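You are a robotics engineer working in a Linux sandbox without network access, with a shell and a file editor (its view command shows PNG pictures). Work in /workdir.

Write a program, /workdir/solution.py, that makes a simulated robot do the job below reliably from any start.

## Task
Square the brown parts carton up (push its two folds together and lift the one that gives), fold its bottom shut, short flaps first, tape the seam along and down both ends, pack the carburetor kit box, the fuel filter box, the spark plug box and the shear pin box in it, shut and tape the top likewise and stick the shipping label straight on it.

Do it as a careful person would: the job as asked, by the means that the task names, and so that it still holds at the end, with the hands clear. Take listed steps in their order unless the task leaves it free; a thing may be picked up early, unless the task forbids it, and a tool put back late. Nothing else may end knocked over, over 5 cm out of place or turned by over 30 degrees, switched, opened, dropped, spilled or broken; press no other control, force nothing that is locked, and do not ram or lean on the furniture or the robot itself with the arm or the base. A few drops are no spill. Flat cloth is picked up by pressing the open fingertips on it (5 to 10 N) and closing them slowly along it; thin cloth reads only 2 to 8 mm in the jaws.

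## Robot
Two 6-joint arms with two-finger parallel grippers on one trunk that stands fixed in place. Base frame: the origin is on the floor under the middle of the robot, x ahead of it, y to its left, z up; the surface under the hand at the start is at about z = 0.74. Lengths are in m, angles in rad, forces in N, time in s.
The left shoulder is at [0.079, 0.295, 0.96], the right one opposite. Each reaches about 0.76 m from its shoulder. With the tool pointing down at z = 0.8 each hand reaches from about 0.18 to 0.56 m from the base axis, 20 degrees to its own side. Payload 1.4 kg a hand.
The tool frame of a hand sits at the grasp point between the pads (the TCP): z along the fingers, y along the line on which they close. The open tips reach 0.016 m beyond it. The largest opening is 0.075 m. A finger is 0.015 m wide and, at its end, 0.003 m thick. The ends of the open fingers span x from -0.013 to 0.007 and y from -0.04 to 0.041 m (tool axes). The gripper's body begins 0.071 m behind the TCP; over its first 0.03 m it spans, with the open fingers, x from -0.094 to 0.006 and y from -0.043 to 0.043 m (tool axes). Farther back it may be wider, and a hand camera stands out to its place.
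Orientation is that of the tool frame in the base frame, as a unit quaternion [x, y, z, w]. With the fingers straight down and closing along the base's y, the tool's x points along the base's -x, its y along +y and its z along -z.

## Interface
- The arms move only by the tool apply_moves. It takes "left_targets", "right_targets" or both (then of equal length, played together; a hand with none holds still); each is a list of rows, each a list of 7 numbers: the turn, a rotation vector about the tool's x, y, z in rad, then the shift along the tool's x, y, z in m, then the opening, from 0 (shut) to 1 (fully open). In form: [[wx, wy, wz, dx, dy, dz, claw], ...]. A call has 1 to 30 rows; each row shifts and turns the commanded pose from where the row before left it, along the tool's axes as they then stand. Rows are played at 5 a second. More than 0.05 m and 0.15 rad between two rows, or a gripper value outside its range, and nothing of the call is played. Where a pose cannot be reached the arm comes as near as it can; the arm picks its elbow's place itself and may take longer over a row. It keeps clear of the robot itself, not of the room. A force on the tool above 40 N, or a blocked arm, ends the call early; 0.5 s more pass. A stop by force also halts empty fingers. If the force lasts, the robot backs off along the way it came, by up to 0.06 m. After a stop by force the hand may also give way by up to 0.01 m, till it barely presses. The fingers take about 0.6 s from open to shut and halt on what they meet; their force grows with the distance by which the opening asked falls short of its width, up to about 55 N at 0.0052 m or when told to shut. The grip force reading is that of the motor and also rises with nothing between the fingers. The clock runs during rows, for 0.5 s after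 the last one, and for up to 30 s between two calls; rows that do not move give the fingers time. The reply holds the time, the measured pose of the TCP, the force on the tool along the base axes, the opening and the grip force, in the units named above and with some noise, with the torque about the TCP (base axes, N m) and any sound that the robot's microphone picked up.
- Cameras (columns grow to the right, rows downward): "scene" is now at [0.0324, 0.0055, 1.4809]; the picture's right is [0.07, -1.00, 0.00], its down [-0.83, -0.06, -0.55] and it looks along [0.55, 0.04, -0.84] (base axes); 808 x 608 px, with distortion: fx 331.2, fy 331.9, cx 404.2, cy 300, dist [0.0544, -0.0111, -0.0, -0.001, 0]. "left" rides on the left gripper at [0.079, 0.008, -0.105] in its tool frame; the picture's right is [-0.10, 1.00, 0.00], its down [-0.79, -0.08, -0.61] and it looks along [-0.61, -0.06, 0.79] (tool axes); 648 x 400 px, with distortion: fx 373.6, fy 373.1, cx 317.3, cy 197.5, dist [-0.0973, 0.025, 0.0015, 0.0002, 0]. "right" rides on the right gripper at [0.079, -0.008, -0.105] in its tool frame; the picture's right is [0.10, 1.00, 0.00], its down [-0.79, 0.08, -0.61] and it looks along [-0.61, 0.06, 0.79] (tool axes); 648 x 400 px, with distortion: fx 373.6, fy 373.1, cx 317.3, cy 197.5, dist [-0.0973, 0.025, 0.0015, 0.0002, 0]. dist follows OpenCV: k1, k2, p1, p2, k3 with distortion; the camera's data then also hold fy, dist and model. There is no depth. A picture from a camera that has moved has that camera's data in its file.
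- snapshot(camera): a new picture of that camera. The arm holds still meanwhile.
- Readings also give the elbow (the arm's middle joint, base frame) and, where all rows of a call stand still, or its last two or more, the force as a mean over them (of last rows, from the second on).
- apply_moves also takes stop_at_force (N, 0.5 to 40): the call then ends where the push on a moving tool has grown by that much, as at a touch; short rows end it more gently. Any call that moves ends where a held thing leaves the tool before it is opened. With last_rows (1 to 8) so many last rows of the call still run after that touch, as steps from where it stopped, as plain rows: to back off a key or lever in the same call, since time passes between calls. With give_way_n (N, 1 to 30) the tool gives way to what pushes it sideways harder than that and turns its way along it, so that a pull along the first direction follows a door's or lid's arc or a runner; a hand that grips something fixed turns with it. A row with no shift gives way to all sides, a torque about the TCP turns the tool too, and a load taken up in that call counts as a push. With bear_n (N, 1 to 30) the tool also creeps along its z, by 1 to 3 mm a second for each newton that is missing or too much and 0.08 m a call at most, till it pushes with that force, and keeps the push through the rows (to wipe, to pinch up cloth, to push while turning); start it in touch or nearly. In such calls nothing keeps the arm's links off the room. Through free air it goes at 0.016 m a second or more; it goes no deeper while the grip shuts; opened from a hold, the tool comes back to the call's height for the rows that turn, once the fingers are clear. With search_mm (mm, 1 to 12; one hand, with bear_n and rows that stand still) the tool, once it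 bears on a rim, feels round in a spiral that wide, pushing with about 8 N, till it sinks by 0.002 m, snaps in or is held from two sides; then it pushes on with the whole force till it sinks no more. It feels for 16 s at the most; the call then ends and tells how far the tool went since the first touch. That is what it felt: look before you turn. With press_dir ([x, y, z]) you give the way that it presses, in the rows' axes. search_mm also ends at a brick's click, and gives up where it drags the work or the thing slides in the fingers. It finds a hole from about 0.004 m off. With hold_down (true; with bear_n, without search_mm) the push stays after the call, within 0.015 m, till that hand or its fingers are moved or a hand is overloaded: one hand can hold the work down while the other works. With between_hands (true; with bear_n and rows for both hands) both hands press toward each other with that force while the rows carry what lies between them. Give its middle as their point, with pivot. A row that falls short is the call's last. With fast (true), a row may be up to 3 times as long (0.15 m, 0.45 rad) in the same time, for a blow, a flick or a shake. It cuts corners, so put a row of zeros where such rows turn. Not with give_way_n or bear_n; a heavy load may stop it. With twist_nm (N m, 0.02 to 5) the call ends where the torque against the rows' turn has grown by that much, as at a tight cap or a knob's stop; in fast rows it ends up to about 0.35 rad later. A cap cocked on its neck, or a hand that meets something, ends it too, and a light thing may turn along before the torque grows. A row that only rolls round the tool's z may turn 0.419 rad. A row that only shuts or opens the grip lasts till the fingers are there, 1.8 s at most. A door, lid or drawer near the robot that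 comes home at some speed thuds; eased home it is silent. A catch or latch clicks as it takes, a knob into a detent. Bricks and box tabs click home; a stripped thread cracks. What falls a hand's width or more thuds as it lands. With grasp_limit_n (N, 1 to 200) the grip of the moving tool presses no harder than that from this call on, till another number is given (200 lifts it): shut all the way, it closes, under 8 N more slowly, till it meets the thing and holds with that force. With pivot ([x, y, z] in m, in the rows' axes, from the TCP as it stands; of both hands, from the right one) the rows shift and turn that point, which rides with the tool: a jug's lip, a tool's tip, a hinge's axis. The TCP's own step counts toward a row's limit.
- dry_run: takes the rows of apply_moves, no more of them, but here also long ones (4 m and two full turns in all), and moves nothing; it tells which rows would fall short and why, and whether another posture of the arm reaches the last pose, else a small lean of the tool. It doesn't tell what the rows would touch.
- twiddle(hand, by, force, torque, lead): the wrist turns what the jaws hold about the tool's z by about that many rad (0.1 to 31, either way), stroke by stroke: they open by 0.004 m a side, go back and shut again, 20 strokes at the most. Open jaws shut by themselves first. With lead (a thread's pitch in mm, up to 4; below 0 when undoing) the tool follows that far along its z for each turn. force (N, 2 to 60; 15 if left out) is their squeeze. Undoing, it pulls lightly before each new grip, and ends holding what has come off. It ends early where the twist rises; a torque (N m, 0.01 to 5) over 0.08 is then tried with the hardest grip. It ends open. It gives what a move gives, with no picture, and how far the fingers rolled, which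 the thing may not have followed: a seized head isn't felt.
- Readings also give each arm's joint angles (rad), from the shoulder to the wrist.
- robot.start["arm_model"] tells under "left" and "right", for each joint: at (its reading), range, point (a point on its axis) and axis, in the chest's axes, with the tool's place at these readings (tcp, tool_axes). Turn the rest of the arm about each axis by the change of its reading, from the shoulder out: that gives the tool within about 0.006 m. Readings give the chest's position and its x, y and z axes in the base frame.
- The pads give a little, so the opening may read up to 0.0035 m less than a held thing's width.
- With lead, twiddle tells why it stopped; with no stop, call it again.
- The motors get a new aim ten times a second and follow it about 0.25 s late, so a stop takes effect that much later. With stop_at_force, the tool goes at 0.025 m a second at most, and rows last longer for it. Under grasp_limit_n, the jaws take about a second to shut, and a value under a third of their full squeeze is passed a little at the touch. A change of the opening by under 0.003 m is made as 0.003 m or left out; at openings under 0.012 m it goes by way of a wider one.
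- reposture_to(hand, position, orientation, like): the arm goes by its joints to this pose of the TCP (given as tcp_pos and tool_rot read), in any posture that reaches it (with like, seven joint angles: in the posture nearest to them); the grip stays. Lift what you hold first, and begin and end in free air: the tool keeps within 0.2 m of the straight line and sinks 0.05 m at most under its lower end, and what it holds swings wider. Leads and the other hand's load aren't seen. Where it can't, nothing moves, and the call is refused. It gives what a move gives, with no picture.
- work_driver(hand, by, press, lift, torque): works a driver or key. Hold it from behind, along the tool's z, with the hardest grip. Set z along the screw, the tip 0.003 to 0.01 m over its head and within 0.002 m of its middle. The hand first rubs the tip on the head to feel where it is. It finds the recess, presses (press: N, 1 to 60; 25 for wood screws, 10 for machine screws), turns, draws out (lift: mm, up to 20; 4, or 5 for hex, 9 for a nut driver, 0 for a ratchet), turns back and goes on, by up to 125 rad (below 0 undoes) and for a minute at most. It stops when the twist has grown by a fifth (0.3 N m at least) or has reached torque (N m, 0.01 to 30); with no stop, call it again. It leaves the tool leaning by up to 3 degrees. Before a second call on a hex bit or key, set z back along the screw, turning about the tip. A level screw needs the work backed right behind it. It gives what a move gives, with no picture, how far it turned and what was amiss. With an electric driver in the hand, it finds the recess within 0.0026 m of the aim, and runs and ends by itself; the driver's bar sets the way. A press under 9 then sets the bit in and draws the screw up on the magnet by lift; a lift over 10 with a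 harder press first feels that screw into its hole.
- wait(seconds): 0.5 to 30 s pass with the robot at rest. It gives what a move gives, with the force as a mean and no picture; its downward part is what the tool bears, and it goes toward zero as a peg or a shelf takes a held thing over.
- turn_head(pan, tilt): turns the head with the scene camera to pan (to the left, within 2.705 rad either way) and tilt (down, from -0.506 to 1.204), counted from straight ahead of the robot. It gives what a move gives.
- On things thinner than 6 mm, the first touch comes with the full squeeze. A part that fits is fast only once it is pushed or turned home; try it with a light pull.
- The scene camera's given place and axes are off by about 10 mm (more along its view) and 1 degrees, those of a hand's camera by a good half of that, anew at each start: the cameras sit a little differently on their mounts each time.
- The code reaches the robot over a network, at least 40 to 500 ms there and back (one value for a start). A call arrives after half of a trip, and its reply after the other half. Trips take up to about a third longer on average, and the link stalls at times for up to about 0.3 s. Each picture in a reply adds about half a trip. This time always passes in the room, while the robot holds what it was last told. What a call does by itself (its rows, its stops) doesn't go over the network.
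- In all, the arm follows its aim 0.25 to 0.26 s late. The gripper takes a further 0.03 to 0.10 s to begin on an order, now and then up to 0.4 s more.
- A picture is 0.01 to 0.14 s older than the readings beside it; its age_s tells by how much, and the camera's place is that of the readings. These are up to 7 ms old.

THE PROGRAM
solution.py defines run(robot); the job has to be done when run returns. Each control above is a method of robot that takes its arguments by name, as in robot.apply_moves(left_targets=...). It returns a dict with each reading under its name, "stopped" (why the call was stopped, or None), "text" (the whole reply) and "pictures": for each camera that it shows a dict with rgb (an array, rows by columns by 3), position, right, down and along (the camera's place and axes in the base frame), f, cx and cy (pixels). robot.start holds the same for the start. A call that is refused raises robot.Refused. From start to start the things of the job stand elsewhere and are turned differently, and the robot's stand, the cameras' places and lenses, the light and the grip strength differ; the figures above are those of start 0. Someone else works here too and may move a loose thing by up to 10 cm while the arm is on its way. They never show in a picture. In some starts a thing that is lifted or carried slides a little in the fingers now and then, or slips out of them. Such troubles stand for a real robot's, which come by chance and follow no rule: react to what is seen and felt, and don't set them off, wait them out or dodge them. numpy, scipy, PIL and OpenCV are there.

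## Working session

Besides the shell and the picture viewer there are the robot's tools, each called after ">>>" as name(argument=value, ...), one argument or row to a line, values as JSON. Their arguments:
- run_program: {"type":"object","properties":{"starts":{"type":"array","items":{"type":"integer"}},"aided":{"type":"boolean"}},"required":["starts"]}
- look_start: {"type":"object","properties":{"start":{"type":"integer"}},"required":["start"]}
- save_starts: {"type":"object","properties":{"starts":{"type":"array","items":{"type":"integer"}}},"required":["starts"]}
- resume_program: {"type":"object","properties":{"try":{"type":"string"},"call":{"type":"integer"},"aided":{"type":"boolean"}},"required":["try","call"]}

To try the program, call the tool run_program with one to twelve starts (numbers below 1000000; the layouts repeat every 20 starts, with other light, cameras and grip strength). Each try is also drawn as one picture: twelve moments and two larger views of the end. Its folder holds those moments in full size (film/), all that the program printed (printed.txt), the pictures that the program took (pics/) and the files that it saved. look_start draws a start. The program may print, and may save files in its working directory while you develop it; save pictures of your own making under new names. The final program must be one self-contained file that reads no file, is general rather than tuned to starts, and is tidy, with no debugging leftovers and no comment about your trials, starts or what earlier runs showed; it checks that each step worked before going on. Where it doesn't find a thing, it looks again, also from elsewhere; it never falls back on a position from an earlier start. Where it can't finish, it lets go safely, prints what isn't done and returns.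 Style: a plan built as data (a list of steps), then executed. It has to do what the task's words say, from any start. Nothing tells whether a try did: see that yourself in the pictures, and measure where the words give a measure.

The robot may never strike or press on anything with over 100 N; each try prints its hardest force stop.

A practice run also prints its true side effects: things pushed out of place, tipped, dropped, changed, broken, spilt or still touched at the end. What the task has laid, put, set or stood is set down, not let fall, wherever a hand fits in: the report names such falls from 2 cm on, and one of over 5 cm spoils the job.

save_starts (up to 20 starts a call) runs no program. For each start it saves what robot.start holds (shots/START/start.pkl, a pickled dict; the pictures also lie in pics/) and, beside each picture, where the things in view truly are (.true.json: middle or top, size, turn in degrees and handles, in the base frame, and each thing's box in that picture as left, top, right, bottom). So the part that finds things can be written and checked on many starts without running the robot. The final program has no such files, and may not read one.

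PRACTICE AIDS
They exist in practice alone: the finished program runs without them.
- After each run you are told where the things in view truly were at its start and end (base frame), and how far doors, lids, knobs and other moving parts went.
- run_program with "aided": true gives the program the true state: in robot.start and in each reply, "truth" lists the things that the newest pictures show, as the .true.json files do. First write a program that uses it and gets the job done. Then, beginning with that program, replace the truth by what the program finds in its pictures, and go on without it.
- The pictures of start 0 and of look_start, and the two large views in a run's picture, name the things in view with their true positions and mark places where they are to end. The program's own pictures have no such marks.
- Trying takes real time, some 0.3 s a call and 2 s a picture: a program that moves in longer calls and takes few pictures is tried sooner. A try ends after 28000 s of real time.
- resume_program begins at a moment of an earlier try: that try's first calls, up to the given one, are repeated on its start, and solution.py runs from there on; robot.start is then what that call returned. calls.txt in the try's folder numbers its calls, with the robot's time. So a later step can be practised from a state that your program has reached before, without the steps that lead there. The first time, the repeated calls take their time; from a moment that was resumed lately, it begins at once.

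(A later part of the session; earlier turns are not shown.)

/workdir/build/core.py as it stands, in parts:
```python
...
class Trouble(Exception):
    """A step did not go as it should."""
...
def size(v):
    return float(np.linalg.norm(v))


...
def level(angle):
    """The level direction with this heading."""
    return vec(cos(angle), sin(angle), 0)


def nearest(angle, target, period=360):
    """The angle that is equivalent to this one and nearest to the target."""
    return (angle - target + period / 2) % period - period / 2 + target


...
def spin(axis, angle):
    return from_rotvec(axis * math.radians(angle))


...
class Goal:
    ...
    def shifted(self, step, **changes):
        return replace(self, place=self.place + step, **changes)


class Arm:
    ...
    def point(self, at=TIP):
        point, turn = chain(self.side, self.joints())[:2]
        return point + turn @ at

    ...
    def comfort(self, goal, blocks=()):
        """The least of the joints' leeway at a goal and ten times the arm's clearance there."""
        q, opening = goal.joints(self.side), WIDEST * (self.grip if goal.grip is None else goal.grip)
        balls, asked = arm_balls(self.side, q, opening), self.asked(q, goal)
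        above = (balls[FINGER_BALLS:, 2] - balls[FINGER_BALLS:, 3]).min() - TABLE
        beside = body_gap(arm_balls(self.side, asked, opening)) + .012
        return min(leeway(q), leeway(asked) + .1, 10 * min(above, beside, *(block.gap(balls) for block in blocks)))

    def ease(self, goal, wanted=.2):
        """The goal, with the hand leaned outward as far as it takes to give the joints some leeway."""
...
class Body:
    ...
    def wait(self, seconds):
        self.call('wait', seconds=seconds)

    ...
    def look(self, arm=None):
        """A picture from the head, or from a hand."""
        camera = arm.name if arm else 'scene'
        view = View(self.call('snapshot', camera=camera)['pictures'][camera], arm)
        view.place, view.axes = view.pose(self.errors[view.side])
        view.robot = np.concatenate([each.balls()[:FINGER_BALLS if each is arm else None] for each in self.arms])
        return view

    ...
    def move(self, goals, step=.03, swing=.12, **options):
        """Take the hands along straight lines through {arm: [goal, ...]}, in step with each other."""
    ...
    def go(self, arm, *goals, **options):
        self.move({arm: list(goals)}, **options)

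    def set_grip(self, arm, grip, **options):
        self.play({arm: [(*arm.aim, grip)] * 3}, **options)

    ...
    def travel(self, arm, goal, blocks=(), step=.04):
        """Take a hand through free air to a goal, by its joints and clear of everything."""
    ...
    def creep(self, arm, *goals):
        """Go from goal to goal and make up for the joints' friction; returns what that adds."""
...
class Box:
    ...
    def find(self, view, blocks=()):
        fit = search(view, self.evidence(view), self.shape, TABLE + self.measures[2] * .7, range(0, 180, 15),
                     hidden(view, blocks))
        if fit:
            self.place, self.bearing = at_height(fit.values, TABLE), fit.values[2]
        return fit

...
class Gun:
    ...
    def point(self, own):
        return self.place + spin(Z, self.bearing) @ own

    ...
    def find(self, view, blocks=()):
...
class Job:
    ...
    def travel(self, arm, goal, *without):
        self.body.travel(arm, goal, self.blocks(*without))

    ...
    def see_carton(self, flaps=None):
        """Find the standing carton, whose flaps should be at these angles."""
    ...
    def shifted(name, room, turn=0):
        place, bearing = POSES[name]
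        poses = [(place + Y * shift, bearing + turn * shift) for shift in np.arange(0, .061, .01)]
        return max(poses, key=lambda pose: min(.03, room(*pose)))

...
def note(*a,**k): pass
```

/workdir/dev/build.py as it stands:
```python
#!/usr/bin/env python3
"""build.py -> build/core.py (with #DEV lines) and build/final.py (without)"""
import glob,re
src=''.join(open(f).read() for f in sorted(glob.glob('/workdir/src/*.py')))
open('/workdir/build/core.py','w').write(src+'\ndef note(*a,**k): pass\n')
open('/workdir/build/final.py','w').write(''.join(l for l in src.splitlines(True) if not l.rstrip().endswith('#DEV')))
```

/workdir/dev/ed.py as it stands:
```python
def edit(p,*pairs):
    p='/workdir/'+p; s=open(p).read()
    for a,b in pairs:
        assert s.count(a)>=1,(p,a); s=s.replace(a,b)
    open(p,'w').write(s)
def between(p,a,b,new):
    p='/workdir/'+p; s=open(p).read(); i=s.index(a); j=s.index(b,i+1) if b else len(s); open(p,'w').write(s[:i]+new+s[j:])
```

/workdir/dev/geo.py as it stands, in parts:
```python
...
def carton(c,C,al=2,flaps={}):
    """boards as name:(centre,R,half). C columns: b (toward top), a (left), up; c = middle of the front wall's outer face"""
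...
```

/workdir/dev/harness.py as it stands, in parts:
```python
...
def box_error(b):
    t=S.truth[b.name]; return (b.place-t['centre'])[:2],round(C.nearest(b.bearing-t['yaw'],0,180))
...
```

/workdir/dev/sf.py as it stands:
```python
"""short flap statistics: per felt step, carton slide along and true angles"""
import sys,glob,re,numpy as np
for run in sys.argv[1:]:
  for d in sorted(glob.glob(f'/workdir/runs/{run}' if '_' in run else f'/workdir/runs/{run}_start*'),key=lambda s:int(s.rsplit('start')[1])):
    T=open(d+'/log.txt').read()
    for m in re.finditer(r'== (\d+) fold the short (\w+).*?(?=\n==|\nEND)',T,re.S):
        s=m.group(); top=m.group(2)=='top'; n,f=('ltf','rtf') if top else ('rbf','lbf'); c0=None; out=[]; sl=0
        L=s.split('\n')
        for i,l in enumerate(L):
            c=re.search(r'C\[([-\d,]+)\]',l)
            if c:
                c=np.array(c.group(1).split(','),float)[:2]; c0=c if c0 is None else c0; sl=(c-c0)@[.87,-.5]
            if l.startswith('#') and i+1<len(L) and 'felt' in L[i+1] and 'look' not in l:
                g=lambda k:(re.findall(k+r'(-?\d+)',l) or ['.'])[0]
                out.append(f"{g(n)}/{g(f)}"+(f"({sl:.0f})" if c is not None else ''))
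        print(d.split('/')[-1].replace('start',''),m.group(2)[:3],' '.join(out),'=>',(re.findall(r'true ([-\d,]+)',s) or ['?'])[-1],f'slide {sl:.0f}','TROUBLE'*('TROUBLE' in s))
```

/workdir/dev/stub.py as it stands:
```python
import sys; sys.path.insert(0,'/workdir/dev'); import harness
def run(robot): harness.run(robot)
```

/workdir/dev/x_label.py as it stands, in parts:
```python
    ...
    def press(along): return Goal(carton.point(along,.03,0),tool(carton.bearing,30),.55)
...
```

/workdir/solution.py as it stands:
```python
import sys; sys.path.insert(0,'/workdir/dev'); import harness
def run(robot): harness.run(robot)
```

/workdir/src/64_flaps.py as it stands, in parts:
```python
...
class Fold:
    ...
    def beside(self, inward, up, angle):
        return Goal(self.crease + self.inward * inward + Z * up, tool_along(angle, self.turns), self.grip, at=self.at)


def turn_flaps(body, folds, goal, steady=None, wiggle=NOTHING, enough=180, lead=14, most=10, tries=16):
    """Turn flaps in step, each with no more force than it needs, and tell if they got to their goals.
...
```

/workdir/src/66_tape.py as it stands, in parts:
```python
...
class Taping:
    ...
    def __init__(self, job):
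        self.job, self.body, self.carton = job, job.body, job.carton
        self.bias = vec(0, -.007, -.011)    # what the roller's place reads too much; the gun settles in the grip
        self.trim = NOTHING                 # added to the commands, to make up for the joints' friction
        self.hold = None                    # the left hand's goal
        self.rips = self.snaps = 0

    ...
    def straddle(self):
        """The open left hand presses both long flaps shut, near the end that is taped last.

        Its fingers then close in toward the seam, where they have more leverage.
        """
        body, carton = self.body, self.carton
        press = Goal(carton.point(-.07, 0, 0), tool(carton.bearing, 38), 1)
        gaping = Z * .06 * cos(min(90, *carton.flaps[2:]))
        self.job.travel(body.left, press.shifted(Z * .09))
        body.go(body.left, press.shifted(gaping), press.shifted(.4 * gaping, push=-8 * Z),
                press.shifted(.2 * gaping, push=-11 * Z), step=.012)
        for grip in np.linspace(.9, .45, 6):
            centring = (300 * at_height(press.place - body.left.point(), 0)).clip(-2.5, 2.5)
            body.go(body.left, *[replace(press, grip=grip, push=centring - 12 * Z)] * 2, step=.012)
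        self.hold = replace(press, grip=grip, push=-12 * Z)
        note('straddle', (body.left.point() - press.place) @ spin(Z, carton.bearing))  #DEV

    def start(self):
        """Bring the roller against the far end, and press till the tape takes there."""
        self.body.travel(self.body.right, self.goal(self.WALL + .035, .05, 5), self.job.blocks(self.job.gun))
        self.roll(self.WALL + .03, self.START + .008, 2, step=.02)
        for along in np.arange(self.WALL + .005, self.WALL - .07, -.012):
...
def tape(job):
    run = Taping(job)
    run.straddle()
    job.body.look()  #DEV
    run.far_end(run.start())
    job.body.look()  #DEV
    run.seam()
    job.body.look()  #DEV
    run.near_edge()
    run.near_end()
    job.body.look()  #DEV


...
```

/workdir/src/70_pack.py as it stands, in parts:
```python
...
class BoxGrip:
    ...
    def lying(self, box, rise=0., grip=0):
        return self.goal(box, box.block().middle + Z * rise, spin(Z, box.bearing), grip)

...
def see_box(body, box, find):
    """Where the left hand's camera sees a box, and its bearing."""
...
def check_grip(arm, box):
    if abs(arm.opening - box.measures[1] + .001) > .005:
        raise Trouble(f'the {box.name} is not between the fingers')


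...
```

```bash
cd /workdir; dev/py <<'EOF'
from ed import *
edit('src/66_tape.py',("vec(0, -.007, -.011) ","vec(0, -.003, -.011) "),
("""        note('straddle', (body.left.point() - press.place) @ spin(Z, carton.bearing))  #DEV
""","""        note('straddle', (body.left.point() - press.place) @ spin(Z, carton.bearing))  #DEV
        seen = replace(carton, flaps=np.full(4, 90.))
        if seen.find(body.look(), clutter=self.job.clutter).quality > .85 and size(seen.place - carton.place) < .015:
            note('shifted', (seen.place - carton.place) @ spin(Z, carton.bearing), float(seen.bearing - carton.bearing))  #DEV
            carton.place, carton.bearing = seen.place, seen.bearing
"""),
("""    run.straddle()
    job.body.look()  #DEV
""","""    run.straddle()
"""))
EOF
cat src/64_flaps.py src/68_turn.py; python3 dev/sf.py 081 090
```

```text
# ---------------------------------------------------------------------------------------------
# Folding the flaps
# ---------------------------------------------------------------------------------------------

@dataclass
class Fold:
    """A fingertip that turns a flap about its crease."""
    arm: Arm
    crease: np.ndarray
    inward: np.ndarray
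    turns: dict             # the hand's bearing, tilt and roll at some angles of the flap
    grip: float
    radius: float = .055
    force: float = 4
    outward: float = 0
    at: np.ndarray = field(default_factory=TIP.copy)

    def ray(self, angle):
        return Z * cos(angle) + self.inward * sin(angle)

    def felt(self):
        """The fingertip's angle about the crease, and its distance from it."""
        offset = self.arm.point(self.at) - self.crease
        return nearest(atan(offset @ self.inward, offset[2]), 60), math.hypot(offset @ self.inward, offset[2])

    def goal(self, angle, push=NOTHING):
        return Goal(self.crease + self.radius * self.ray(angle), tool_along(angle, self.turns), self.grip, push, self.at)

    def beside(self, inward, up, angle):
        return Goal(self.crease + self.inward * inward + Z * up, tool_along(angle, self.turns), self.grip, at=self.at)


def turn_flaps(body, folds, goal, steady=None, wiggle=NOTHING, enough=180, lead=14, most=10, tries=16):
    """Turn flaps in step, each with no more force than it needs, and tell if they got to their goals.

    With one flap alone, the other hand stays at the goal `steady` and takes up the level force.
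    Beyond the angle `enough`, a flap that meets something counts as there.
    """
    goal, before, trim = np.full(len(folds), goal, float), None, NOTHING
    for _ in range(tries):
        angles, radii = np.array([fold.felt() for fold in folds]).T
        note('felt', angles, radii, [(fold.force, round(fold.outward * 10)) for fold in folds], trim)  #DEV
        stuck = np.zeros(len(folds), bool) if before is None else (
            (angles - before[0] < .3 * (before[1] - before[0])) & (before[1] - before[0] > 5))
        goal = np.where(stuck & (angles > enough), angles, goal)
        if (angles > goal - 3).all():
            return True
        stuck &= angles < enough
        targets = np.minimum(np.minimum(angles, angles.min() + lead) + lead, goal + 2)
        sways = (1, -.7, 0) if stuck.any() and angles.max() > 50 else (0,)
        goals = {}
        for k, fold in enumerate(folds):
            fold.force = min(most, fold.force + stuck[k])
            fold.outward = float(np.clip(fold.outward + 100 * (fold.radius - radii[k]), -2.5, 2.5))
            between = (angles[k] + targets[k]) / 2
            push = fold.force * fold.ray(between + 90) + fold.outward * fold.ray(between)
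            goals[fold.arm] = [fold.goal(targets[k], push + wiggle * sway * fold.arm.side) for sway in sways]
        if steady:
            other = body.other(fold.arm)
            trim = (trim + 120 * at_height(steady.place - other.point(steady.at), 0)).clip(-4, 4)
            goals[other] = [replace(steady, push=steady.push + trim - at_height(push, 0))]
        before = angles, targets
        body.move(goals, step=.012)
    return False


def short_folds(body, carton):
    bearing = carton.bearing
    return (Fold(body.left, carton.point(-.109, 0, -.008), carton.along,
                 {-45: (bearing, 42, 0), 0: (bearing, 24, 0), 25: (bearing, 25, 0), 60: (bearing, 35, 0),
                  100: (bearing, 42, 0), 145: (bearing, 30, 0)}, 1),
            Fold(body.right, carton.point(.109, 0, -.008), -carton.along,
                 {-45: (77, 52, 30), 0: (89, 52, 30), 45: (89, 48, 35), 90: (109, 41, 24), 145: (97, 28, 6)}, 0))


def spread_long_flaps(job):
    """Bend the long flaps a little outward; leaning in, they stand in the way of the short ones."""
    body, carton = job.body, job.see_carton()
    folds = [Fold(arm, carton.point(-.02, arm.side * .077, -.004), arm.side * carton.across, {0: turn}, 0, .06, 3)
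             for arm, turn in zip(body.arms, ((-94, 25, -42), (carton.bearing + 110, 25, 110)))]
    ways = {fold.arm: [fold.beside(-.03, .11, 0), fold.beside(-.035, .055, 0), fold.goal(-12)] for fold in folds}
    approach(job, ways)
    turn_flaps(body, folds, 25, lead=10, most=6, tries=6)
    body.wait(2)
    body.look()  #DEV
    body.move({arm: way[::-1] for arm, way in ways.items()}, step=.02)
    job.park()


def fold_short_flaps(job, bends):
    """Bend the near and the far flap well past shut, so that they spring back to about level."""
    body, carton = job.body, keep_in_place(job) if job.carton.quarters else job.see_carton()
    if carton.flaps[2:].max() > 35:
        return
    folds = short_folds(body, carton)
    edges = [(fold, Carton.FLAP * sin(angle), Carton.FLAP * cos(angle) - .02, angle)
             for fold, angle in zip(folds, np.minimum(carton.flaps, 0))]
    for fold, inward, _, _ in edges:
        job.travel(fold.arm, fold.beside(inward - .04, .11, -45))
    body.move({fold.arm: [fold.beside(inward - .035, up, angle)] for fold, inward, up, angle in edges})
    body.look()  #DEV
    body.move({fold.arm: [replace(fold.beside(inward - .005, up, angle), push=2 * fold.inward)]
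               for fold, inward, up, angle in edges}, step=.012)
    if not turn_flaps(body, folds, 45, most=7, tries=9):
        body.move({fold.arm: [fold.beside(-.03, .055, 0), fold.beside(-.04, .11, -45)] for fold in folds}, step=.02)
        job.park()
        spread_long_flaps(job)
        raise Trouble('the short flaps catch on the long ones')
    body.look()  #DEV
    for fold in folds:
        fold.force = 5
    turn_flaps(body, folds, bends, wiggle=carton.across * 3, enough=min(bends) - 12)
    body.wait(5)
    body.look()  #DEV
    body.move({fold.arm: [fold.beside(.045, .01, 90), fold.beside(.035, .05, 60), fold.beside(.015, .11, 60)]
               for fold in folds}, step=.02)
    job.park()
    job.see_carton([90, 90, *carton.flaps[2:]])


def long_folds(body, carton):
    along = -.07 if carton.quarters else -.02
    return (Fold(body.left, carton.point(along, .079, -.004), -carton.across,
                 {0: (-94, 52, -7), 90: (-94, 44, -42)}, 0, .058, 6, 1),
            Fold(body.right, carton.point(along, -.079, -.004), carton.across,
                 {angle: (carton.bearing + 90, tilt, 90) for angle, tilt in ((0, 55), (45, 46), (90, 40))}, 0, .054, 5))


def way_in(fold, flap):
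    """A fingertip's way to the outside of a long flap that stands at this angle."""
    splay = min(flap, 0)
    return [fold.beside(.07 * sin(splay) - .035, .12, 0), fold.beside(.05 * sin(splay) - .03, .047, 0), fold.goal(splay)]


def approach(job, ways):
    """Bring the hands in together along {arm: [over, near, there]}."""
    for arm, way in ways.items():
        job.travel(arm, way[0])
    for k, step in ((1, .03), (2, .012)):
        job.body.move({arm: [way[k]] for arm, way in ways.items()}, step=step)


def steadying(carton, left):
    """The left hand's way in to where it steadies the carton while the right long flap is folded.

    It backs up the empty carton from the side. On the packed one it holds down the near flap, which
    the boxes keep from being bent far enough to lie level by itself.
    """
    if carton.quarters:
        hold = Goal(carton.point(-.075, .03, -.006), tool(carton.bearing, 20), 0)
        return [hold.shifted(Z * .12), hold.shifted(Z * .02), replace(hold, push=-7 * Z)]
    return [left.beside(-.035, .12, 0), left.beside(-.025, .032, 0), left.beside(0, .032, 0)]


def fold_long_flaps(job):
    """Press the long flaps shut, one after the other, until they are creased."""
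    body, carton = job.body, job.see_carton()
    folds = left, right = long_folds(body, carton)
    over, near, steady = way = steadying(carton, left)
    approach(job, {left.arm: way, right.arm: way_in(right, carton.flaps[3])})
    if not turn_flaps(body, [right], 35, steady, most=9, tries=9):
        raise Trouble('the long flap catches on the short ones')
    turn_flaps(body, [right], 87, steady)
    body.look()  #DEV
    body.move({left.arm: [near], right.arm: [right.goal(90, -8 * Z)]}, step=.012)
    pin, way = Goal(right.arm.point(), tool(carton.bearing + 90, 25, 90), 0, -9 * Z), way_in(left, carton.flaps[2])
    body.go(left.arm, *([over, *way[:2]] if carton.quarters else way[1:2]))
    body.move({left.arm: way[2:], right.arm: [pin]}, step=.012)
    body.look()  #DEV
    turn_flaps(body, [left], 87, pin)
    body.move({left.arm: [left.goal(90, -8 * Z)], right.arm: [pin]}, step=.012)
    body.wait(10)
    body.look()  #DEV
    body.move({fold.arm: [fold.goal(60), fold.goal(30), fold.beside(.01, .11, 30)] for fold in folds}, step=.02)
    job.park()
    if job.see_carton([90, 90, 53, 53]).flaps[2:].min() < 30:
        raise Trouble('a long flap is not creased')


# ---------------------------------------------------------------------------------------------
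# Carrying the carton between both hands
# ---------------------------------------------------------------------------------------------

def palm(arm, place, bearing, pitch, out=0., squeeze=0., lift=0.):
    """An open hand with the outer face of a finger flat on a long wall of a carton at this place.

    To stand farther `out`, it closes its fingers, which spares it room on its other side.
    """
    outward, closed = level(bearing + 90) * arm.side, max(0, out - .012)
    return Goal(place + outward * (Carton.WIDTH / 2 + Carton.BOARD + out - closed),
                tool(bearing, pitch) @ spin(X, 18 * arm.side), 1 - 2 * closed / WIDEST,
                Z * lift - outward * squeeze, vec(-.022, -arm.side * .052, -.02))


def carry(job, height, pitch, path, squeeze=7):
    """Squeeze the carton between both hands, take it through (place, bearing, pitch) and let go."""
    body, carton = job.body, job.carton
    start = at_height(carton.place, height), carton.bearing

    def hands(*poses, step=.012):
        body.move({arm: [palm(arm, *pose) for pose in poses] for arm in body.arms}, step=step, swing=.1)

    def palms():
        return np.array([arm.point(palm(arm, *start, 0).at) for arm in body.arms])

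    for arm in body.arms:
        job.travel(arm, palm(arm, start[0] + Z * .02, start[1], min(pitch, 45), .045))
    hands((*start, pitch, .04), step=.025)
    hands((*start, pitch, .025), (*start, pitch, .012), (*start, pitch, .005), (*start, pitch, 0, squeeze))
    body.look()  #DEV
    offset = palms().mean(0) - start[0]
    for pose in path[:-1]:
        note('span', size(np.subtract(*palms())))  #DEV
        if not .135 < size(np.subtract(*palms())) < .185:
            raise Trouble('the carton is not between the hands')
        hands((*pose, 0, squeeze, .5))
    body.look()  #DEV
    place, bearing, pitch = path[-1]
    carton.place, carton.bearing = at_height(place, TABLE), bearing
    place = place + at_height(place + offset - palms().mean(0), 0).clip(-.015, .015)
    note('lag', offset, place - path[-1][0])  #DEV
    hands((place + Z * .015, bearing, pitch, 0, squeeze, .5), (place - Z * .006, bearing, pitch, 0, squeeze))
    hands((place, bearing, pitch, .012), (place, bearing, pitch, .045))
    hands((place + Z * .02, bearing, max(pitch, 16), .045), step=.025)


def shift_carton(job, purpose):
    """Bring the carton to its pose for a purpose."""
    (place, bearing), carton = job.poses[purpose], job.see_carton()
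    height = max(carton.middle[2] + .008, TABLE + .082)
    carry(job, height, 16, [(at_height(carton.place + (place - carton.place) * share, height + .018 * (share < 1)),
                             carton.bearing + (bearing - carton.bearing) * share, 16) for share in (0, .5, .99, 1)])
    job.park()
    job.see_carton()


def keep_in_place(job, purpose='working', distance=.025, angles=(-4, 6)):
    """Find the carton, and bring it back to its pose if it has strayed."""
    (place, bearing), carton = job.poses[purpose], job.see_carton()
    if size(carton.place - place) > distance or not angles[0] < carton.bearing - bearing < angles[1]:
        shift_carton(job, purpose)
    return carton


def count_quarters(job):
    """See how far the carton has been tipped. Its outline hardly tells, but the tape on its upper face does."""
    carton = job.carton
    carton.quarters = 2
    middle, far = job.see_carton([0] * 4).shows_tape(job.view, (-.03, .075), TABLE + .183)
    carton.quarters, carton.flaps = (0, np.full(4, 90.)) if middle else (1 if far else 2, np.zeros(4))
    return carton.quarters


def quarter_turn(job, quarters):
    """Tip the carton a quarter turn away from the robot, in the air."""
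    if count_quarters(job) >= quarters:
        return
    (place, bearing), carton = job.poses['turning'], keep_in_place(job, 'turning', .045, (-12, 12))
    low, high, end = ((.865, .925, .849), (.86, .90, .80))[carton.quarters]
    path = [(at_height(carton.place, (low + high) / 2), carton.bearing, 68)]
    path += [(at_height(place, high), bearing, pitch) for pitch in (56, 37, 19, 0)]
    carry(job, low, 68, path + [(at_height(place, end), bearing, -17)], 9)
    job.park()
    if count_quarters(job) < quarters:
        raise Trouble('the carton has swung back between the hands')


081_4 bot 5/3(-10) 17/13(-11) 21/20(-11) 25/33(-11) 32/44(-11) 44/46(-12) 57/60 76/73 94/88 108/115 128/142 146/148 147/148 => 88,88,0,-23 slide -3 
081_4 top -38/-18(-8) -7/3(-8) 19/26(-8) 29/45(-8) 41/55(-8) 54/70(-8) 69/87(-8) 87/100(-8) 105/121(-8) 129/133(-8) 135/138(-8) 135/139(-8) => 81,83,1,1 slide 0 
081_4 top 81/83(-10) 81/83(-10) 81/83(-10) 81/88(-10) 100/111(-10) 129/141(-10) 135/146(-10) 135/146(-10) => 82,88,13,5 slide 1 
081_4 top 82/88(-14) 82/88(-14) 82/88(-14) 82/88(-14) 98/118(-14) 120/138(-14) 135/141(-14) 135/141(-14) => 82,88,11,5 slide -1 
081_8 bot 6/3(-6) 20/12(-9) 27/17(-9) 37/21(-10) 54/26(-17) 55/41(-17) 72/52 89/65 106/80 117/98 139/130 149/145 149/148 => 89,89,0,-22 slide -12 
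081_8 top -39/-27(-3) -8/-13(-4) 23/12(-4) 40/33(-4) 50/50(-4) 66/64(-4) 80/80(-4) 101/100(-4) 130/130(-4) 135/148(-4) => 80,88,1,1 slide -2 
081_8 top 80/88(-8) 80/88(-8) 80/88(-8) 80/90(-8) 102/119(-8) 127/145(-8) 135/146(-8) 135/146(-8) => 82,88,1,8 slide 0 
081_8 top 82/88(-14) 82/88(-14) 82/88(-14) 83/90(-14) 110/118(-14) 135/147(-14) 135/148(-14) => 82,90,1,9 slide 0 
081_9 bot 4/3(-12) 17/14(-14) 25/21(-15) 35/32(-15) 42/40(-15) 58/48 77/57 82/64 83/68 121/93 144/131 147/148 147/149 => 98,97,-1,-25 slide -11 
081_11 bot 6/3(-6) 20/13(-8) 30/20(-12) 41/28(-13) 52/39(-13) 72/50(-18) 97/66(-18) 111/82(-18) 124/98(-18) 142/130(-18) 149/148(-18) 149/149(-16) => 90,89,0,-23 slide -13 
081_11 top -44/-13(-2) -10/-8(-2) 17/12(-2) 33/29(-2) 44/46(-2) 57/59(-2) 71/74(-2) 84/92(-2) 110/120(-2) 135/145(-2) 135/146(-2) => 81,87,1,1 slide -1 
081_13 bot 7/3(-12) 20/12(-11) 28/17(-12) 38/24(-12) 51/28(-17) 52/34(-17) 53/36(-17) 53/38(-18) 69/45(-18) 81/51(-18) 81/55(-18) 89/77(-18) 106/102(-18) 126/139(-18) 148/149(-15) => 89,90,-1,-27 slide -6 
081_13 top -39/-20(-5) -4/-7(-5) 23/13(-5) 33/31(-5) 44/51(-5) 57/68(-5) 70/86(-5) 83/106(-5) 106/121(-5) 130/140(-5) 135/143(-5) 135/144(-5) => 81,87,0,0 slide -1 
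081_16 bot 3/3(7) 17/14(4) 21/22(4) 30/34(4) 44/48(4) 57/59(4) 75/74(5) 96/91(5) 114/117(5) 140/144(4) 146/146(4) 146/147(4) => 95,95,0,-23 slide 1 
081_16 top -38/-26(-13) -5/-14(-13) 22/9(-13) 40/31(-13) 45/52(-13) 59/68(-13) 74/86(-13) 90/105(-13) 115/131(-13) 135/148(-13) 135/148(-13) => 81,89,1,1 slide 0 
081_17 bot 6/4(-3) 22/13(-5) 33/22(-5) 53/24(-14) 56/35(-14) 57/36(-14) 57/37(-14) 74/46 90/56 102/66 112/78 118/88 130/115 149/144 150/149 => 90,89,0,-21 slide -10 
081_18 bot 5/3(-10) 21/13(-12) 30/17(-12) 47/18(-20) 57/22(-26) 57/32(-26) 57/34(-26) 73/46 92/60 104/75 114/92 133/124 151/146 151/148 => 90,89,0,-24 slide -16 
081_18 top -37/-24(-8) -4/-6(-8) 22/18(-8) 36/37(-8) 41/56(-8) 51/70(-8) 61/85(-8) 72/94(-8) 84/109(-8) 104/121(-8) 124/134(-8) 135/139(-8) 135/141(-8) => 81,84,0,0 slide 0 
081_19 bot 5/2(-8) 20/13(-10) 30/19(-11) 50/22(-18) 53/32(-18) 53/37(-18) 71/47(-19) 94/61(-19) 109/76(-19) 118/94(-19) 138/127(-19) 149/147(-17) 149/149(-17) => 90,89,0,-22 slide -11 
081_19 top -43/-20(-3) -12/-5(-3) 16/18(-3) 23/38(-3) 32/56(-3) 38/56(-3) 50/74(0) 60/92(8) 74/106(8) 86/115(8) 94/123(8) 114/127(8) 135/135(8) 135/137(8) 135/142(5) 135/146(1) => 82,88,-2,0 slide -1 
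090_16 bot 6/3(-0) 20/12(-3) 27/20(-4) 35/30(-4) 48/44(-6) 66/56(-7) 87/71(-8) 104/89(-8) 124/118(-8) 147/145(-8) 149/148(-7) => 97,96,0,-17 slide -9 
090_16 top -42/4(4) -7/3(4) 30/9(-15) 42/22(-15) 52/26(-15) 54/26(-15) 54/27(-15) 68/29(-15) 83/28(-22) 92/26(-22) 91/16(-43) 90/13(-54) 101/13(-56) 108/13(-66) => 64,13,1,1 slide -65 
090_16 top  => 64,13,1,1 slide 0 TROUBLE
090_16 top  => 64,13,1,1 slide 0 TROUBLE
090_16 top  => 64,13,1,1 slide 0 TROUBLE
090_16 top  => 64,13,1,1 slide 0 TROUBLE
```

```bash
cd /workdir; cat src/70_pack.py; dev/lg 090_start16 688 720 170
```

```text
# ---------------------------------------------------------------------------------------------
# The boxes
# ---------------------------------------------------------------------------------------------

@dataclass
class BoxGrip:
    """A grip across a box: the fingertips' distance from its middle, the hand's tilt and its depth."""
    along: float
    tilt: float
    depth: float = .013

    def tip(self, box):
        return vec(self.along, 0, box.measures[2] / 2 - self.depth)

    def goal(self, box, middle, axes, grip=0):
        return Goal(middle + axes @ self.tip(box), axes @ tool(0, self.tilt), grip)

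    def lying(self, box, rise=0., grip=0):
        return self.goal(box, box.block().middle + Z * rise, spin(Z, box.bearing), grip)

    def load(self, box):
        length, width, height = box.measures
        balls = np.concatenate([ball_row(vec(height - length, side, 0) / 2, vec(length - height, side, 0) / 2,
                                         height / 2, 4) for side in (height - width, width - height)])
        return Load(np.c_[(balls[:, :3] - self.tip(box)) @ tool(0, self.tilt) + TIP, balls[:, 3]])


@dataclass
class Slot:
    """A box's place on the carton's floor: its middle along the seam, and its inner side across."""
    along: float
    across: float
    hold: BoxGrip
    lean: float


# The hand only fits into the middle of the carton, so it holds each box by an end, and leans.
SLOTS = [Slot(-.046, .010, BoxGrip(.038, 3), 14), Slot(-.050, -.014, BoxGrip(.030, 3), -11),
         Slot(.048, -.010, BoxGrip(-.034, 12), -14), Slot(.050, .013, BoxGrip(-.025, 16), 12)]


ANY_GRIPS = [BoxGrip(along, tilt, .018) for along in (0, -.025, .025) for tilt in (0, 10, 20, 30, 40, 45, 50)]


def work_area(job):
    """The part of the table on which the carton is handled. It gives way to the label's feeder."""
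    areas = [upright(vec(.4, aside), 0, .42, .47, .01) for aside in np.arange(0, .081, .01)]
    return max(areas, key=lambda area: min(-.025, area.floor_gap(job.label.feeder())))


def grip_ease(job, box, hold, lying):
    blocks = [block.grown(-.009) if block.half.min() > .01 else block for block in job.blocks(box)]
    return min(.25, *(job.body.left.comfort(hold.lying(lying, rise, 1), blocks) for rise in (0, .04)))


def best_grip(job, box, holds):
    """The easiest of these grips on a box as it lies: its ease, the grip and the box's bearing."""
    turns = [replace(box, bearing=nearest(box.bearing + flip, 0)) for flip in (0, 180)]
    return max(((grip_ease(job, box, hold, turned), hold, turned.bearing) for hold in holds for turned in turns),
               key=lambda each: each[0] - .001 * each[1].tilt - abs(each[1].along) - 1e-4 * abs(each[2]))


def see_box(body, box, find):
    """Where the left hand's camera sees a box, and its bearing."""
    body.wait(.5)
    seen = replace(box)
    fit = find(seen, body.look(body.left))
    bearing = nearest(seen.bearing, box.bearing, 180)
    note('box', seen.place - box.place, float(bearing - box.bearing), fit and (round(fit.cover * 100), round(fit.seen * 100)), DEV.box_error(seen))  #DEV
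    if not fit or size(seen.place - box.place) > .027 or abs(bearing - box.bearing) > 15:
        raise Trouble(f'the {box.name} is not where it was')
    return seen.place, bearing


def check_grip(arm, box):
    if abs(arm.opening - box.measures[1] + .001) > .005:
        raise Trouble(f'the {box.name} is not between the fingers')


def grip_box(job, box, hold, bearing):
    """Look at a box from close by, take it and lift it off the table."""
    body, left = job.body, job.body.left
    box.bearing = bearing
    views = [replace(hold, along=along).lying(box, .075, 1) for along in (-.015, 0, hold.along)]
    job.travel(left, max(views, key=lambda goal: min(.2, left.comfort(goal))))
    box.place, box.bearing = see_box(body, box, Box.find)
    body.go(left, left.ease(hold.lying(box, .055, 1)), hold.lying(box, .035, 1), step=.015)
    shift, lengthwise = see_box(body, box, Box.refine)[0] - box.place, level(box.bearing)
    box.place = box.place + shift - lengthwise * (shift @ lengthwise) / 2
    trim = body.creep(left, *[hold.lying(box, rise, 1) for rise in (.032, .024, .014, .006, 0)])
    body.set_grip(left, 0, grasp_limit_n=15)
    check_grip(left, box)
    left.load, left.put_back = hold.load(box), partial(put_box, job, box, hold, replace(box))
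    body.go(left, hold.lying(box, .015).shifted(trim), left.ease(hold.lying(box, .05)), step=.012)


def put_box(job, box, hold, spot):
    """Set the held box down on the table."""
    body, left = job.body, job.body.left
    job.travel(left, hold.lying(spot, .05), box)
    trim = body.creep(left, *[hold.lying(spot, rise) for rise in (.025, .012, .004, -.003)])
    body.release(left, 1)
    box.place, box.bearing = spot.place, spot.bearing
    body.go(left, hold.lying(box, .03, 1).shifted(trim), left.ease(hold.lying(box, .08, 1)), step=.015)
    job.park(left)


def free_spot(job, box, hold):
    """A spot out of the way, from which a box is easy to pack."""
    blocks, area, packing = job.blocks(box), work_area(job), SLOTS[job.boxes.index(box)].hold
    spots = [replace(box, place=vec(x, y, TABLE), bearing=bearing) for x in np.arange(.3, .54, .03)
             for y in np.arange(.27, .52, .03) for bearing in (-30, 0, 30)]

    def merit(spot):
        room = min(.045 + spot.block().floor_gap(area), *(spot.block().floor_gap(block) for block in blocks))
        if room < .02 or job.table.inset(spot.block().corners()) < .02:
            return -1
        return min(4 * room, grip_ease(job, box, hold, spot), grip_ease(job, box, packing, spot)) - .1 * size(
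            spot.place - box.place)

    best = max(spots, key=merit)
    if merit(best) < 0:
        raise Trouble(f'there is no room for the {box.name}')
    return best


def move_box(job, box):
    job.find(box)
    _, hold, bearing = best_grip(job, box, ANY_GRIPS)
    spot = free_spot(job, box, hold)
    note('move', box.name, _, hold.along, hold.tilt, spot.place, spot.bearing)  #DEV
    grip_box(job, box, hold, bearing)
    check_grip(job.body.left, box)
    put_box(job, box, hold, spot)
    job.find(box)


def clear_work_area(job):
    """Move the boxes to the left of the work area, where the carton neither meets nor hides them."""
    edge = work_area(job).corners()[:, 1].max()
    for box in sorted(job.boxes, key=lambda box: -box.place[1]):
        if box.block().corners()[:, 1].min() < edge:
            move_box(job, box)


def spread_near_flap(job):
    """Bend the near flap outward, out of the way of the hand's camera. The right hand holds the far one."""
    body, carton = job.body, keep_in_place(job)
    left, right = body.arms
    fold = Fold(left, carton.point(-.107, 0, -.008), -carton.along, {0: (carton.bearing, 20, 0)}, 1, .048)
    pinch = Goal(carton.point(.107, 0, .035), tool(carton.bearing + 90, 35), .8)
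    job.travel(left, fold.beside(-.035, .11, 0))
    job.travel(right, pinch.shifted(Z * .08))
    body.move({left: [fold.beside(-.035, .045, 0)], right: [pinch]}, step=.015)
    body.set_grip(right, 0, grasp_limit_n=200)
    right.put_back = partial(body.release, right, pinch.grip)
    if not .0012 < right.opening < .009:
        raise Trouble('the far flap is not between the fingers')
    body.go(left, fold.goal(-5, 2 * fold.inward), step=.012)
    turn_flaps(body, [fold], 60, right.here(push=-3 * Z))
    body.wait(4)
    body.look()  #DEV
    body.move({left: [fold.goal(30), fold.beside(0, .06, 0), fold.beside(0, .11, 0)], right: [right.here()]}, step=.02)
    right.put_back()
    body.go(right, pinch.shifted(Z * .08), step=.02)
    job.park()
    if job.see_carton([-35, 0, 0, 0]).flaps[0] > -25:
        raise Trouble('the near flap does not stay out of the way')


def pack(job, number):
    """Set a box down in its slot in the carton."""
    body, left, box, slot = job.body, job.body.left, job.boxes[number], SLOTS[number]
    carton = keep_in_place(job)
    job.find(box)
    if best_grip(job, box, [slot.hold])[0] < .14:
        move_box(job, box)
    _, hold, bearing = best_grip(job, box, [slot.hold])
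    grip_box(job, box, hold, bearing)
    _, width, height = box.measures
    side = math.copysign(1, slot.across)

    def held(rise, grip=0):
        free = np.clip((rise - .045) / .05, 0, 1)
        axes = spin(Z, carton.bearing) @ spin(X, slot.lean * (1 - free))
        edge = carton.point(slot.along * (1 - .2 * free), slot.across * (1 - free) - side * width / 2 * free, 0)
        middle = at_height(edge, TABLE + 2 * Carton.BOARD + rise) + axes @ vec(0, side * width, height) / 2
        return left.ease(hold.goal(box, middle, axes, grip), .1)

    job.travel(left, held(.24), box)
    check_grip(left, box)
    body.go(left, *[held(rise) for rise in (.19, .16, .13, .1)], step=.02)
    trim = body.creep(left, *[held(rise) for rise in (.075, .055, .04, .025, .01, -.002)])
    body.look(left)  #DEV
    note('down', left.point() - held(0).place, DEV.box_in_hand(left, box))  #DEV
    loose = (width + .008) / WIDEST
    body.release(left, loose)
    box.packed = True
    body.go(left, held(.02, loose).shifted(trim), *[held(rise, loose) for rise in (.045, .07, .1, .13)], step=.015)
    body.look(left)  #DEV
    body.go(left, *[held(rise, loose) for rise in (.16, .19, .23)])
    job.park(left)
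    job.see_carton()
    note('packed', DEV.packed(job))  #DEV


### 090_start16
TROUBLE 10 Trouble('the tape does not take on the far end')
@ start:1888 < tape:1965 < carry_out:2501
TROUBLE 10 Trouble('the tape does not run in one piece down the near end')
@ near_end:1953 < tape:1970 < carry_out:2501
TROUBLE 22 Trouble('the carton does not stand as it should')
@ see_carton:1246 < fold_long_flaps:1708 < carry_out:2501
TROUBLE 21 Trouble('the right hand falls short of its goal')
@ play:604 < move:631 < hands:2002 < carry:2010 < shift_carton:2032
TROUBLE 21 Trouble('the right hand falls short of its goal')
@ play:604 < move:631 < hands:2002 < carry:2010 < shift_carton:2032
TROUBLE 21 Trouble('the right hand falls short of its goal')
@ play:604 < move:631 < hands:2002 < carry:2010 < shift_carton:2032
TROUBLE 21 Trouble('the right hand falls short of its goal')
@ play:604 < move:631 < hands:2002 < carry:2010 < shift_carton:2032
END FAIL 21 t 1458 real 1613
```

```bash
cd /workdir; awk '/^== 21/{c++} c==1' runs/090_start16/log.txt | head -52 | cut -c1-190
```

```text
== 21 fold the short top flaps (call 688, t 1227)
#689 look scene | C[451,38,795]y-29t90
    carton [408,-41] -29.8 3.8 [-44.8,8.1,4.6,0.1] 99 (err [-9,-10] -1 true -44,1,2,1)
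#690 L 229,59,957 e-3,-1,2 o75   | C[416,-31,795]y-29t90 bbf90 fbf90 lbf90 ltf-44 lw88
#691 R 535,-117,957 e-3,-2,1 o0   | C[416,-31,795]y-29t90 ltf-44 lw88 rbf90
#692 L 235,56,885 e-2,-2,6 o75 R 531,-114,902 e-2,-2,1 o0   | C[416,-31,795]y-29t90 lbf90 ltf-44 lw88 rbf90
#693 look scene | C[416,-31,795]y-29t90 lbf90 ltf-44 lw88 rbf90
#694 L 267,37,886 e-5,2,-2 o75 R 500,-98,894 e5,-6,-7 o0   | C[416,-31,795]y-29t90 lbf90 ltf-42 lw88 rbf90 rtf4
    felt [-52.0,0.5] [66,49] ((4 0) (4 0)) [0,0,0]
#695 L 299,15,907 e-7,4,-7 o75 R 503,-94,893 e4,-3,-9 o0   | C[416,-31,795]y-29t90 lbf90 ltf-7 lw88 rbf90 rtf3
    felt [-11.7,0.3] [63,48] ((4 -11) (4 6)) [0,0,0]
#696 L 325,3,905 e-11,6,-3 o75 R 482,-81,895 e16,-6,-7 o0   | C[402,-18,795]y-30t90 lbf90 ltf30 lw88 rbf90 rtf9
    felt [14.5,26.5] [62,56] ((4 -19) (4 13)) [0,0,0]
#697 L 338,-4,896 e-6,-1,7 o75 R 472,-75,893 e25,-5,11 o0   | C[402,-18,795]y-30t90 lbf90 ltf42 lw88 rbf90 rtf22
    felt [30.8,37.6] [59,61] ((4 -25) (4 12)) [0,0,0]
#698 L 346,-9,886 e2,-8,13 o75 R 469,-73,890 e24,-2,16 o0   | C[402,-18,795]y-30t90 lbf90 ltf52 lw88 rbf90 rtf26
    felt [44.3,41.8] [56,60] ((4 -25) (4 7)) [0,0,0]
#699 L 346,-8,883 e5,-10,15 o75 R 470,-74,889 e22,-1,18 o0   | C[402,-18,795]y-30t90 lbf90 ltf54 lw88 rbf90 rtf26
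    felt [45.5,41.4] [54,59] ((4 -25) (4 2)) [0,0,0]
#700 L 345,-8,882 e4,-10,15 o75 R 469,-75,887 e25,-2,20 o0   | C[402,-18,795]y-30t90 lbf90 ltf54 lw88 rbf90 rtf27
    felt [45.9,43.3] [53,57] ((4 -24) (5 -2)) [0,0,0]
#701 look scene | C[402,-18,795]y-30t90 lbf90 ltf54 lw88 rbf90 rtf27
    felt [45.9,43.3] [53,57] ((5 -24) (5 -2)) [0,0,0]
#702 L 351,-12,870 e6,-13,15 o75 R 471,-78,877 e28,-4,18 o0   | C[402,-18,795]y-30t90 lbf90 ltf68 lw88 rbf90 rtf29
    felt [61.2,49.2] [51,48] ((5 -22) (5 -4)) [0,0,0]
#703 L 348,-8,855 e7,-13,19 o75 R 465,-73,875 e26,-2,20 o0   | C[396,-14,795]y-31t90 bbf90 fbf90 lbf90 ltf83 lw88 rtf28
    felt [76.9,55.2] [42,53] ((5 -19) (5 4)) [0,0,0]
#704 L 348,-8,846 e4,-11,17 o75 R 469,-74,867 e30,-3,19 o0   | C[396,-14,795]y-31t90 bbf90 fbf90 lbf90 ltf92 lw88 rtf26
    felt [89.0,61.3] [41,45] ((5 -5) (5 6)) [0,0,0]
#705 L 351,-10,838 e4,-10,13 o75 R 456,-69,860 e22,0,16 o0   | C[378,-3,795]y-31t90 bbf90 fbf90 lbf90 ltf91 lw88 rtf16
    felt [99.7,74.6] [45,55] ((5 9) (5 16)) [0,0,0]
#706 L 353,-9,827 e8,-12,16 o75 R 448,-71,840 e10,0,11 o0   | C[369,3,795]y-32t90 bbf90 fbf90 lbf90 ltf90 lw88 rtf13
    felt [111.8,95.6] [49,59] ((5 18) (5 16)) [0,0,0]
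#707 L 348,-8,810 e15,-17,18 o75 R 445,-79,798 e-5,0,-8 o0   | C[367,4,795]y-32t90 bbf90 fbf90 lbf90 ltf101 lw88 rbf90 rtf13
    felt [131.3,129.4] [54,75] ((5 24) (5 12)) [0,0,0]
#708 L 338,1,799 e14,-16,15 o75 R 491,-95,788 e-5,0,-8 o0   | C[359,9,795]y-33t90 bbf90 fbf90 lbf90 ltf108 lw88 rtf13
    felt [149.7,170.2] [54,59] ((5 25) (5 -8)) [0,0,0]
#709 wait   | C[359,9,795]y-33t90 bbf90 fbf90 lbf90 ltf108 lw88 rtf13
#710 look scene | C[359,9,795]y-33t90 bbf90 fbf90 lbf90 ltf108 lw88 rtf13
#711 L 322,5,949 e-3,-1,-5 o75 R 488,-85,956 e-1,1,0 o0   | C[359,9,795]y-33t90 bbf90 fbf90 lbf90 ltf64 lw88 rtf13
#712 L 257,498,1033 e-3,-2,2 o75   | C[359,9,795]y-33t90 bbf90 fbf90 ltf64 rbf90 rtf13
#713 R 262,-498,1030 e2,1,0 o75   | C[398,75,795]y-33t90
#714 look scene | C[398,75,795]y-33t90
    carton [354,-1] -33.4 640m [95.0,19.3,5.3,-0.9] 99 (err [-5,-10] 0 true 64,13,1,1)
#715 wait   | C[398,75,795]y-33t90
== 22 fold the long top flaps (call 715, t 1275)
#716 look scene | C[398,75,795]y-33t90
    carton [354,-1] -33.3 856m [95.5,19.7,5.5,-1.0] 99 (err [-5,-10] 0 true 64,13,1,1)
#717 L 304,67,968 e-3,1,1 o24   | C[359,9,795]y-33t90 bbf90 fbf90 lbf90 ltf64 lw88 rtf13
#718 R 234,-61,967 e2,-2,-2 o0   | C[359,9,795]y-33t90 bbf90 fbf90 lbf90 ltf64 lw88 rtf13
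#719 L 305,64,871 e-2,-2,4 o0 R 234,-53,899 e0,1,3 o0   | C[359,9,795]y-33t90 bbf90 fbf90 lbf90 ltf64 lw88 rbf90 rtf13
#720 L 303,67,848 e10,-12,15 o0 R 247,-33,900 e-4,-4,-4 o0   | C[359,9,795]y-33t90 bbf90 fbf90 lbf90 ltf89 lw88 rbf90 rtf13
```

```bash
cd /workdir; grep -h "^    box " runs/08[12]_start*/log.txt runs/090_start*/log.txt | awk 'NR%7<2' | head -40 | cut -c1-80
```

```text
    box [5,5,0] 362m (90 100) ([-1,-1] -1)
    box [-3,13,0] -1.3 (94 88) ([-8,5] -1)
    box [1,0,0] 1.1 (93 44) ([-8,6] 0)
    box [1,4,0] 1.7 (90 100) ([-4,3] 0)
    box [2,0,0] 263m (93 100) ([-5,4] 2)
    box [-5,5,0] -527m (99 81) ([-12,6] 1)
    box [1,1,0] 729m (95 100) ([-11,6] 2)
    box [-2,0,0] -135m (90 62) ([-3,-27] -3)
    box [2,4,0] -1.3 (94 100) ([0,-10] -2)
    box [1,9,0] -4.1 (94 100) ([6,-8] -2)
    box [-2,-1,0] -565m (97 64) ([4,-9] -2)
    box [3,0,0] 837m (95 100) ([2,-7] 0)
    box [-2,-1,0] 324m (96 100) ([-7,0] 1)
    box [-8,-3,0] -5.2 (94 59) ([-22,7] -1)
    box [-4,1,0] -1.6 (90 67) ([-26,7] -3)
    box [2,0,0] 72m (94 100) ([-12,4] 1)
    box [-2,2,0] -1.5 (97 100) ([-12,7] 0)
    box [2,10,0] -289m (92 79) ([-11,16] 0)
    box [-2,3,0] 2.2 (87 87) ([-12,19] 2)
    box [-6,0,0] -696m (95 65) ([-23,4] 0)
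    box [-11,2,0] -1.9 (94 98) ([-24,4] 1)
    box [4,4,0] 530m (93 100) ([-6,2] 1)
    box [-1,4,0] -1.0 (95 55) ([-7,6] 0)
    box [0,-2,0] -27m (91 100) ([-7,-2] 1)
    box [-6,4,0] -1.6 (96 94) ([-22,10] 1)
    box [-5,1,0] -19m (98 88) ([-18,7] 1)
    box [2,1,0] -154m (95 100) ([-16,8] 1)
    box [0,0,0] 199m (98 98) ([13,4] 0)
    box [13,0,0] -1.4 (97 100) ([12,2] 0)
    box [12,0,0] -1.4 (94 100) ([10,1] 0)
    box [0,0,0] 0m None ([10,1] 0)
    box [0,-2,0] -121m (95 74) ([-6,-13] -1)
    box [-1,10,0] 566m (93 99) ([-9,-1] 0)
    box [-2,10,0] -636m (98 95) ([-7,0] -1)
    box [2,1,0] 1.1 (93 100) ([-5,1] 0)
    box [-2,-1,0] -125m (100 52) ([-6,-1] -1)
    box [3,-1,0] -1.1 (98 100) ([-3,-1] 0)
    box [-1,-1,0] -1.6 (99 99) ([-6,-2] 0)
    box [2,0,0] 93m (97 100) ([-3,-2] 1)
    box [6,3,0] 420m (92 100) ([-5,5] 1)
```

```bash
cd /workdir; dev/py <<'EOF'
from ed import *
edit('src/70_pack.py',
("""    def load(self, box):
""","""    def backed(self, box, distance):
        \"\"\"The open hand on its way in along its own axis, which keeps the box in its camera's view.\"\"\"
        goal = self.lying(box, 0, 1)
        return goal.shifted(-goal.turn[:, 2] * distance)

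    def load(self, box):
"""),
("""    return min(.25, *(job.body.left.comfort(hold.lying(lying, rise, 1), blocks) for rise in (0, .04)))
""","""    goals = hold.lying(lying, 0, 1), hold.lying(lying, .04, 1), hold.backed(lying, .04)
    return min(.25, *(job.body.left.comfort(goal, blocks) for goal in goals))
"""))
between('src/70_pack.py','def see_box(','def check_grip(','''def see_box(body, box, find, trust):
    """Correct a box's place by the left hand's camera, which is less sure along the box than across it."""
    body.wait(.5)
    seen, lengthwise = replace(box), level(box.bearing)
    fit = find(seen, body.look(body.left))
    shift, turn = seen.place - box.place, nearest(seen.bearing - box.bearing, 0, 180)
    note('box', shift, float(turn), fit and (round(fit.cover * 100), round(fit.seen * 100)), DEV.box_error(seen))  #DEV
    if not fit or size(shift) > .027 or abs(turn) > 15:
        raise Trouble(f'the {box.name} is not where it was')
    box.place = box.place + shift - lengthwise * (shift @ lengthwise) * (1 - trust)
    box.bearing += turn * trust


''')
between('src/70_pack.py','    views = [replace(hold, along=along)','    body.set_grip(left, 0, grasp_limit_n=15)','''    trust = np.interp(hold.tilt, (15, 45), (1, .2))     # the more the hand tilts, the more level its camera looks
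    views = [replace(hold, along=along).backed(box, .075) for along in (-.015, 0, hold.along)]
    job.travel(left, max(views, key=lambda goal: min(.2, left.comfort(goal))))
    see_box(body, box, Box.find, trust)
    body.go(left, left.ease(hold.backed(box, .055)), hold.backed(box, .035), step=.015)
    see_box(body, box, Box.refine, trust / 2)
    trim = body.creep(left, *[hold.backed(box, distance) for distance in (.032, .024, .014, .006, 0)])
''')
edit('src/64_flaps.py',
("""    if not turn_flaps(body, folds, 45, most=7, tries=9):
""","""    if carton.quarters:
        crease_far_flap(body, *folds)
    if not turn_flaps(body, folds, 45, most=7, tries=9):
"""),
("""def fold_short_flaps(job, bends):
""",'''def crease_far_flap(body, near, far):
    """Make the far flap as soft as the spread near one; else the carton slides when both are pushed."""
    backing = near.beside(0, .004, -20)
    body.move({near.arm: [backing], far.arm: [far.goal(0, 2 * far.inward)]}, step=.012)
    turn_flaps(body, [far], 55, backing, most=7, tries=8)
    body.move({near.arm: [backing, near.beside(-.02, .02, -20), near.goal(-20)], far.arm: [far.goal(0)]}, step=.012)
    far.force, far.outward = near.force, near.outward


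def fold_short_flaps(job, bends):
'''),
("""    job.see_carton([90, 90, *carton.flaps[2:]])
""","""    if job.see_carton([90, 90, *carton.flaps[2:]]).flaps[:2].min() < 55:
        raise Trouble('a short flap is not creased')
"""),
("""                  100: (bearing, 42, 0), 145: (bearing, 30, 0)}, 1),""","""                  100: (bearing, 42, 0), 145: (bearing, 30, 0)}, 1, .052),"""))
EOF
grep -h -A3 "look scene" runs/08[12]_start*/log.txt runs/090*/log.txt | grep "    carton" | awk '{print}' | grep -E "true (8|9)[0-9],(8|9)[0-9],-?[0-9]{1,2},-?[0-9]{1,2}\)" | sed -E 's/.*\[(-?[0-9.]+),(-?[0-9.]+),[-0-9.]+,[-0-9.]+\] .*true/\1 \2 true/' | awk '$1<75||$2<75' | head -20; python3 dev/build.py; cat runs/090_start16/marks.txt | cut -d' ' -f1 | tr '\n' ' '; ls runs/081_start*/marks.txt | head -2
```

```text
89.5 71.9 true 90,90,90,90)
37.5 90.2 true 81,88,-2,3)
38.6 90.5 true 81,88,-2,3)
38.2 89.6 true 81,88,-2,3)
41.7 90.8 true 81,88,1,3)
41.1 92.9 true 81,90,-2,2)
40.2 94.9 true 81,90,-2,2)
42.7 93.8 true 81,90,-2,2)
36.7 93.7 true 81,90,1,1)
35.1 95.4 true 82,91,-2,2)
34.9 96.6 true 82,91,-2,2)
35.4 96.5 true 82,91,-2,2)
35.6 95.9 true 82,91,1,2)
25.5 100.8 true 99,98,0,-20)
23.6 102.7 true 99,98,0,-20)
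ck01_63.pkl ck02_110.pkl ck03_148.pkl ck04_154.pkl ck05_170.pkl ck06_181.pkl ck07_205.pkl ck08_241.pkl ck09_254.pkl ck10_263.pkl ck09_293.pkl ck10_318.pkl ck09_379.pkl ck10_388.pkl ck11_439.pkl ck12_446.pkl ck13_463.pkl ck14_483.pkl ck15_503.pkl ck16_520.pkl ck17_541.pkl ck18_572.pkl ck19_603.pkl ck20_634.pkl ck21_688.pkl ck22_715.pkl ck21_748.pkl ck21_762.pkl ck21_776.pkl ck21_790.pkl runs/081_start11/marks.txt
runs/081_start13/marks.txt
```

```bash
cd /workdir; sed -i 's/\.flaps\[:2\]\.min() < 55:/.flaps[1] < 55:/; s/a short flap is not creased/the far flap is not creased/' src/64_flaps.py; python3 dev/build.py; cp dev/stub.py solution.py
```

```text
(no output)
```

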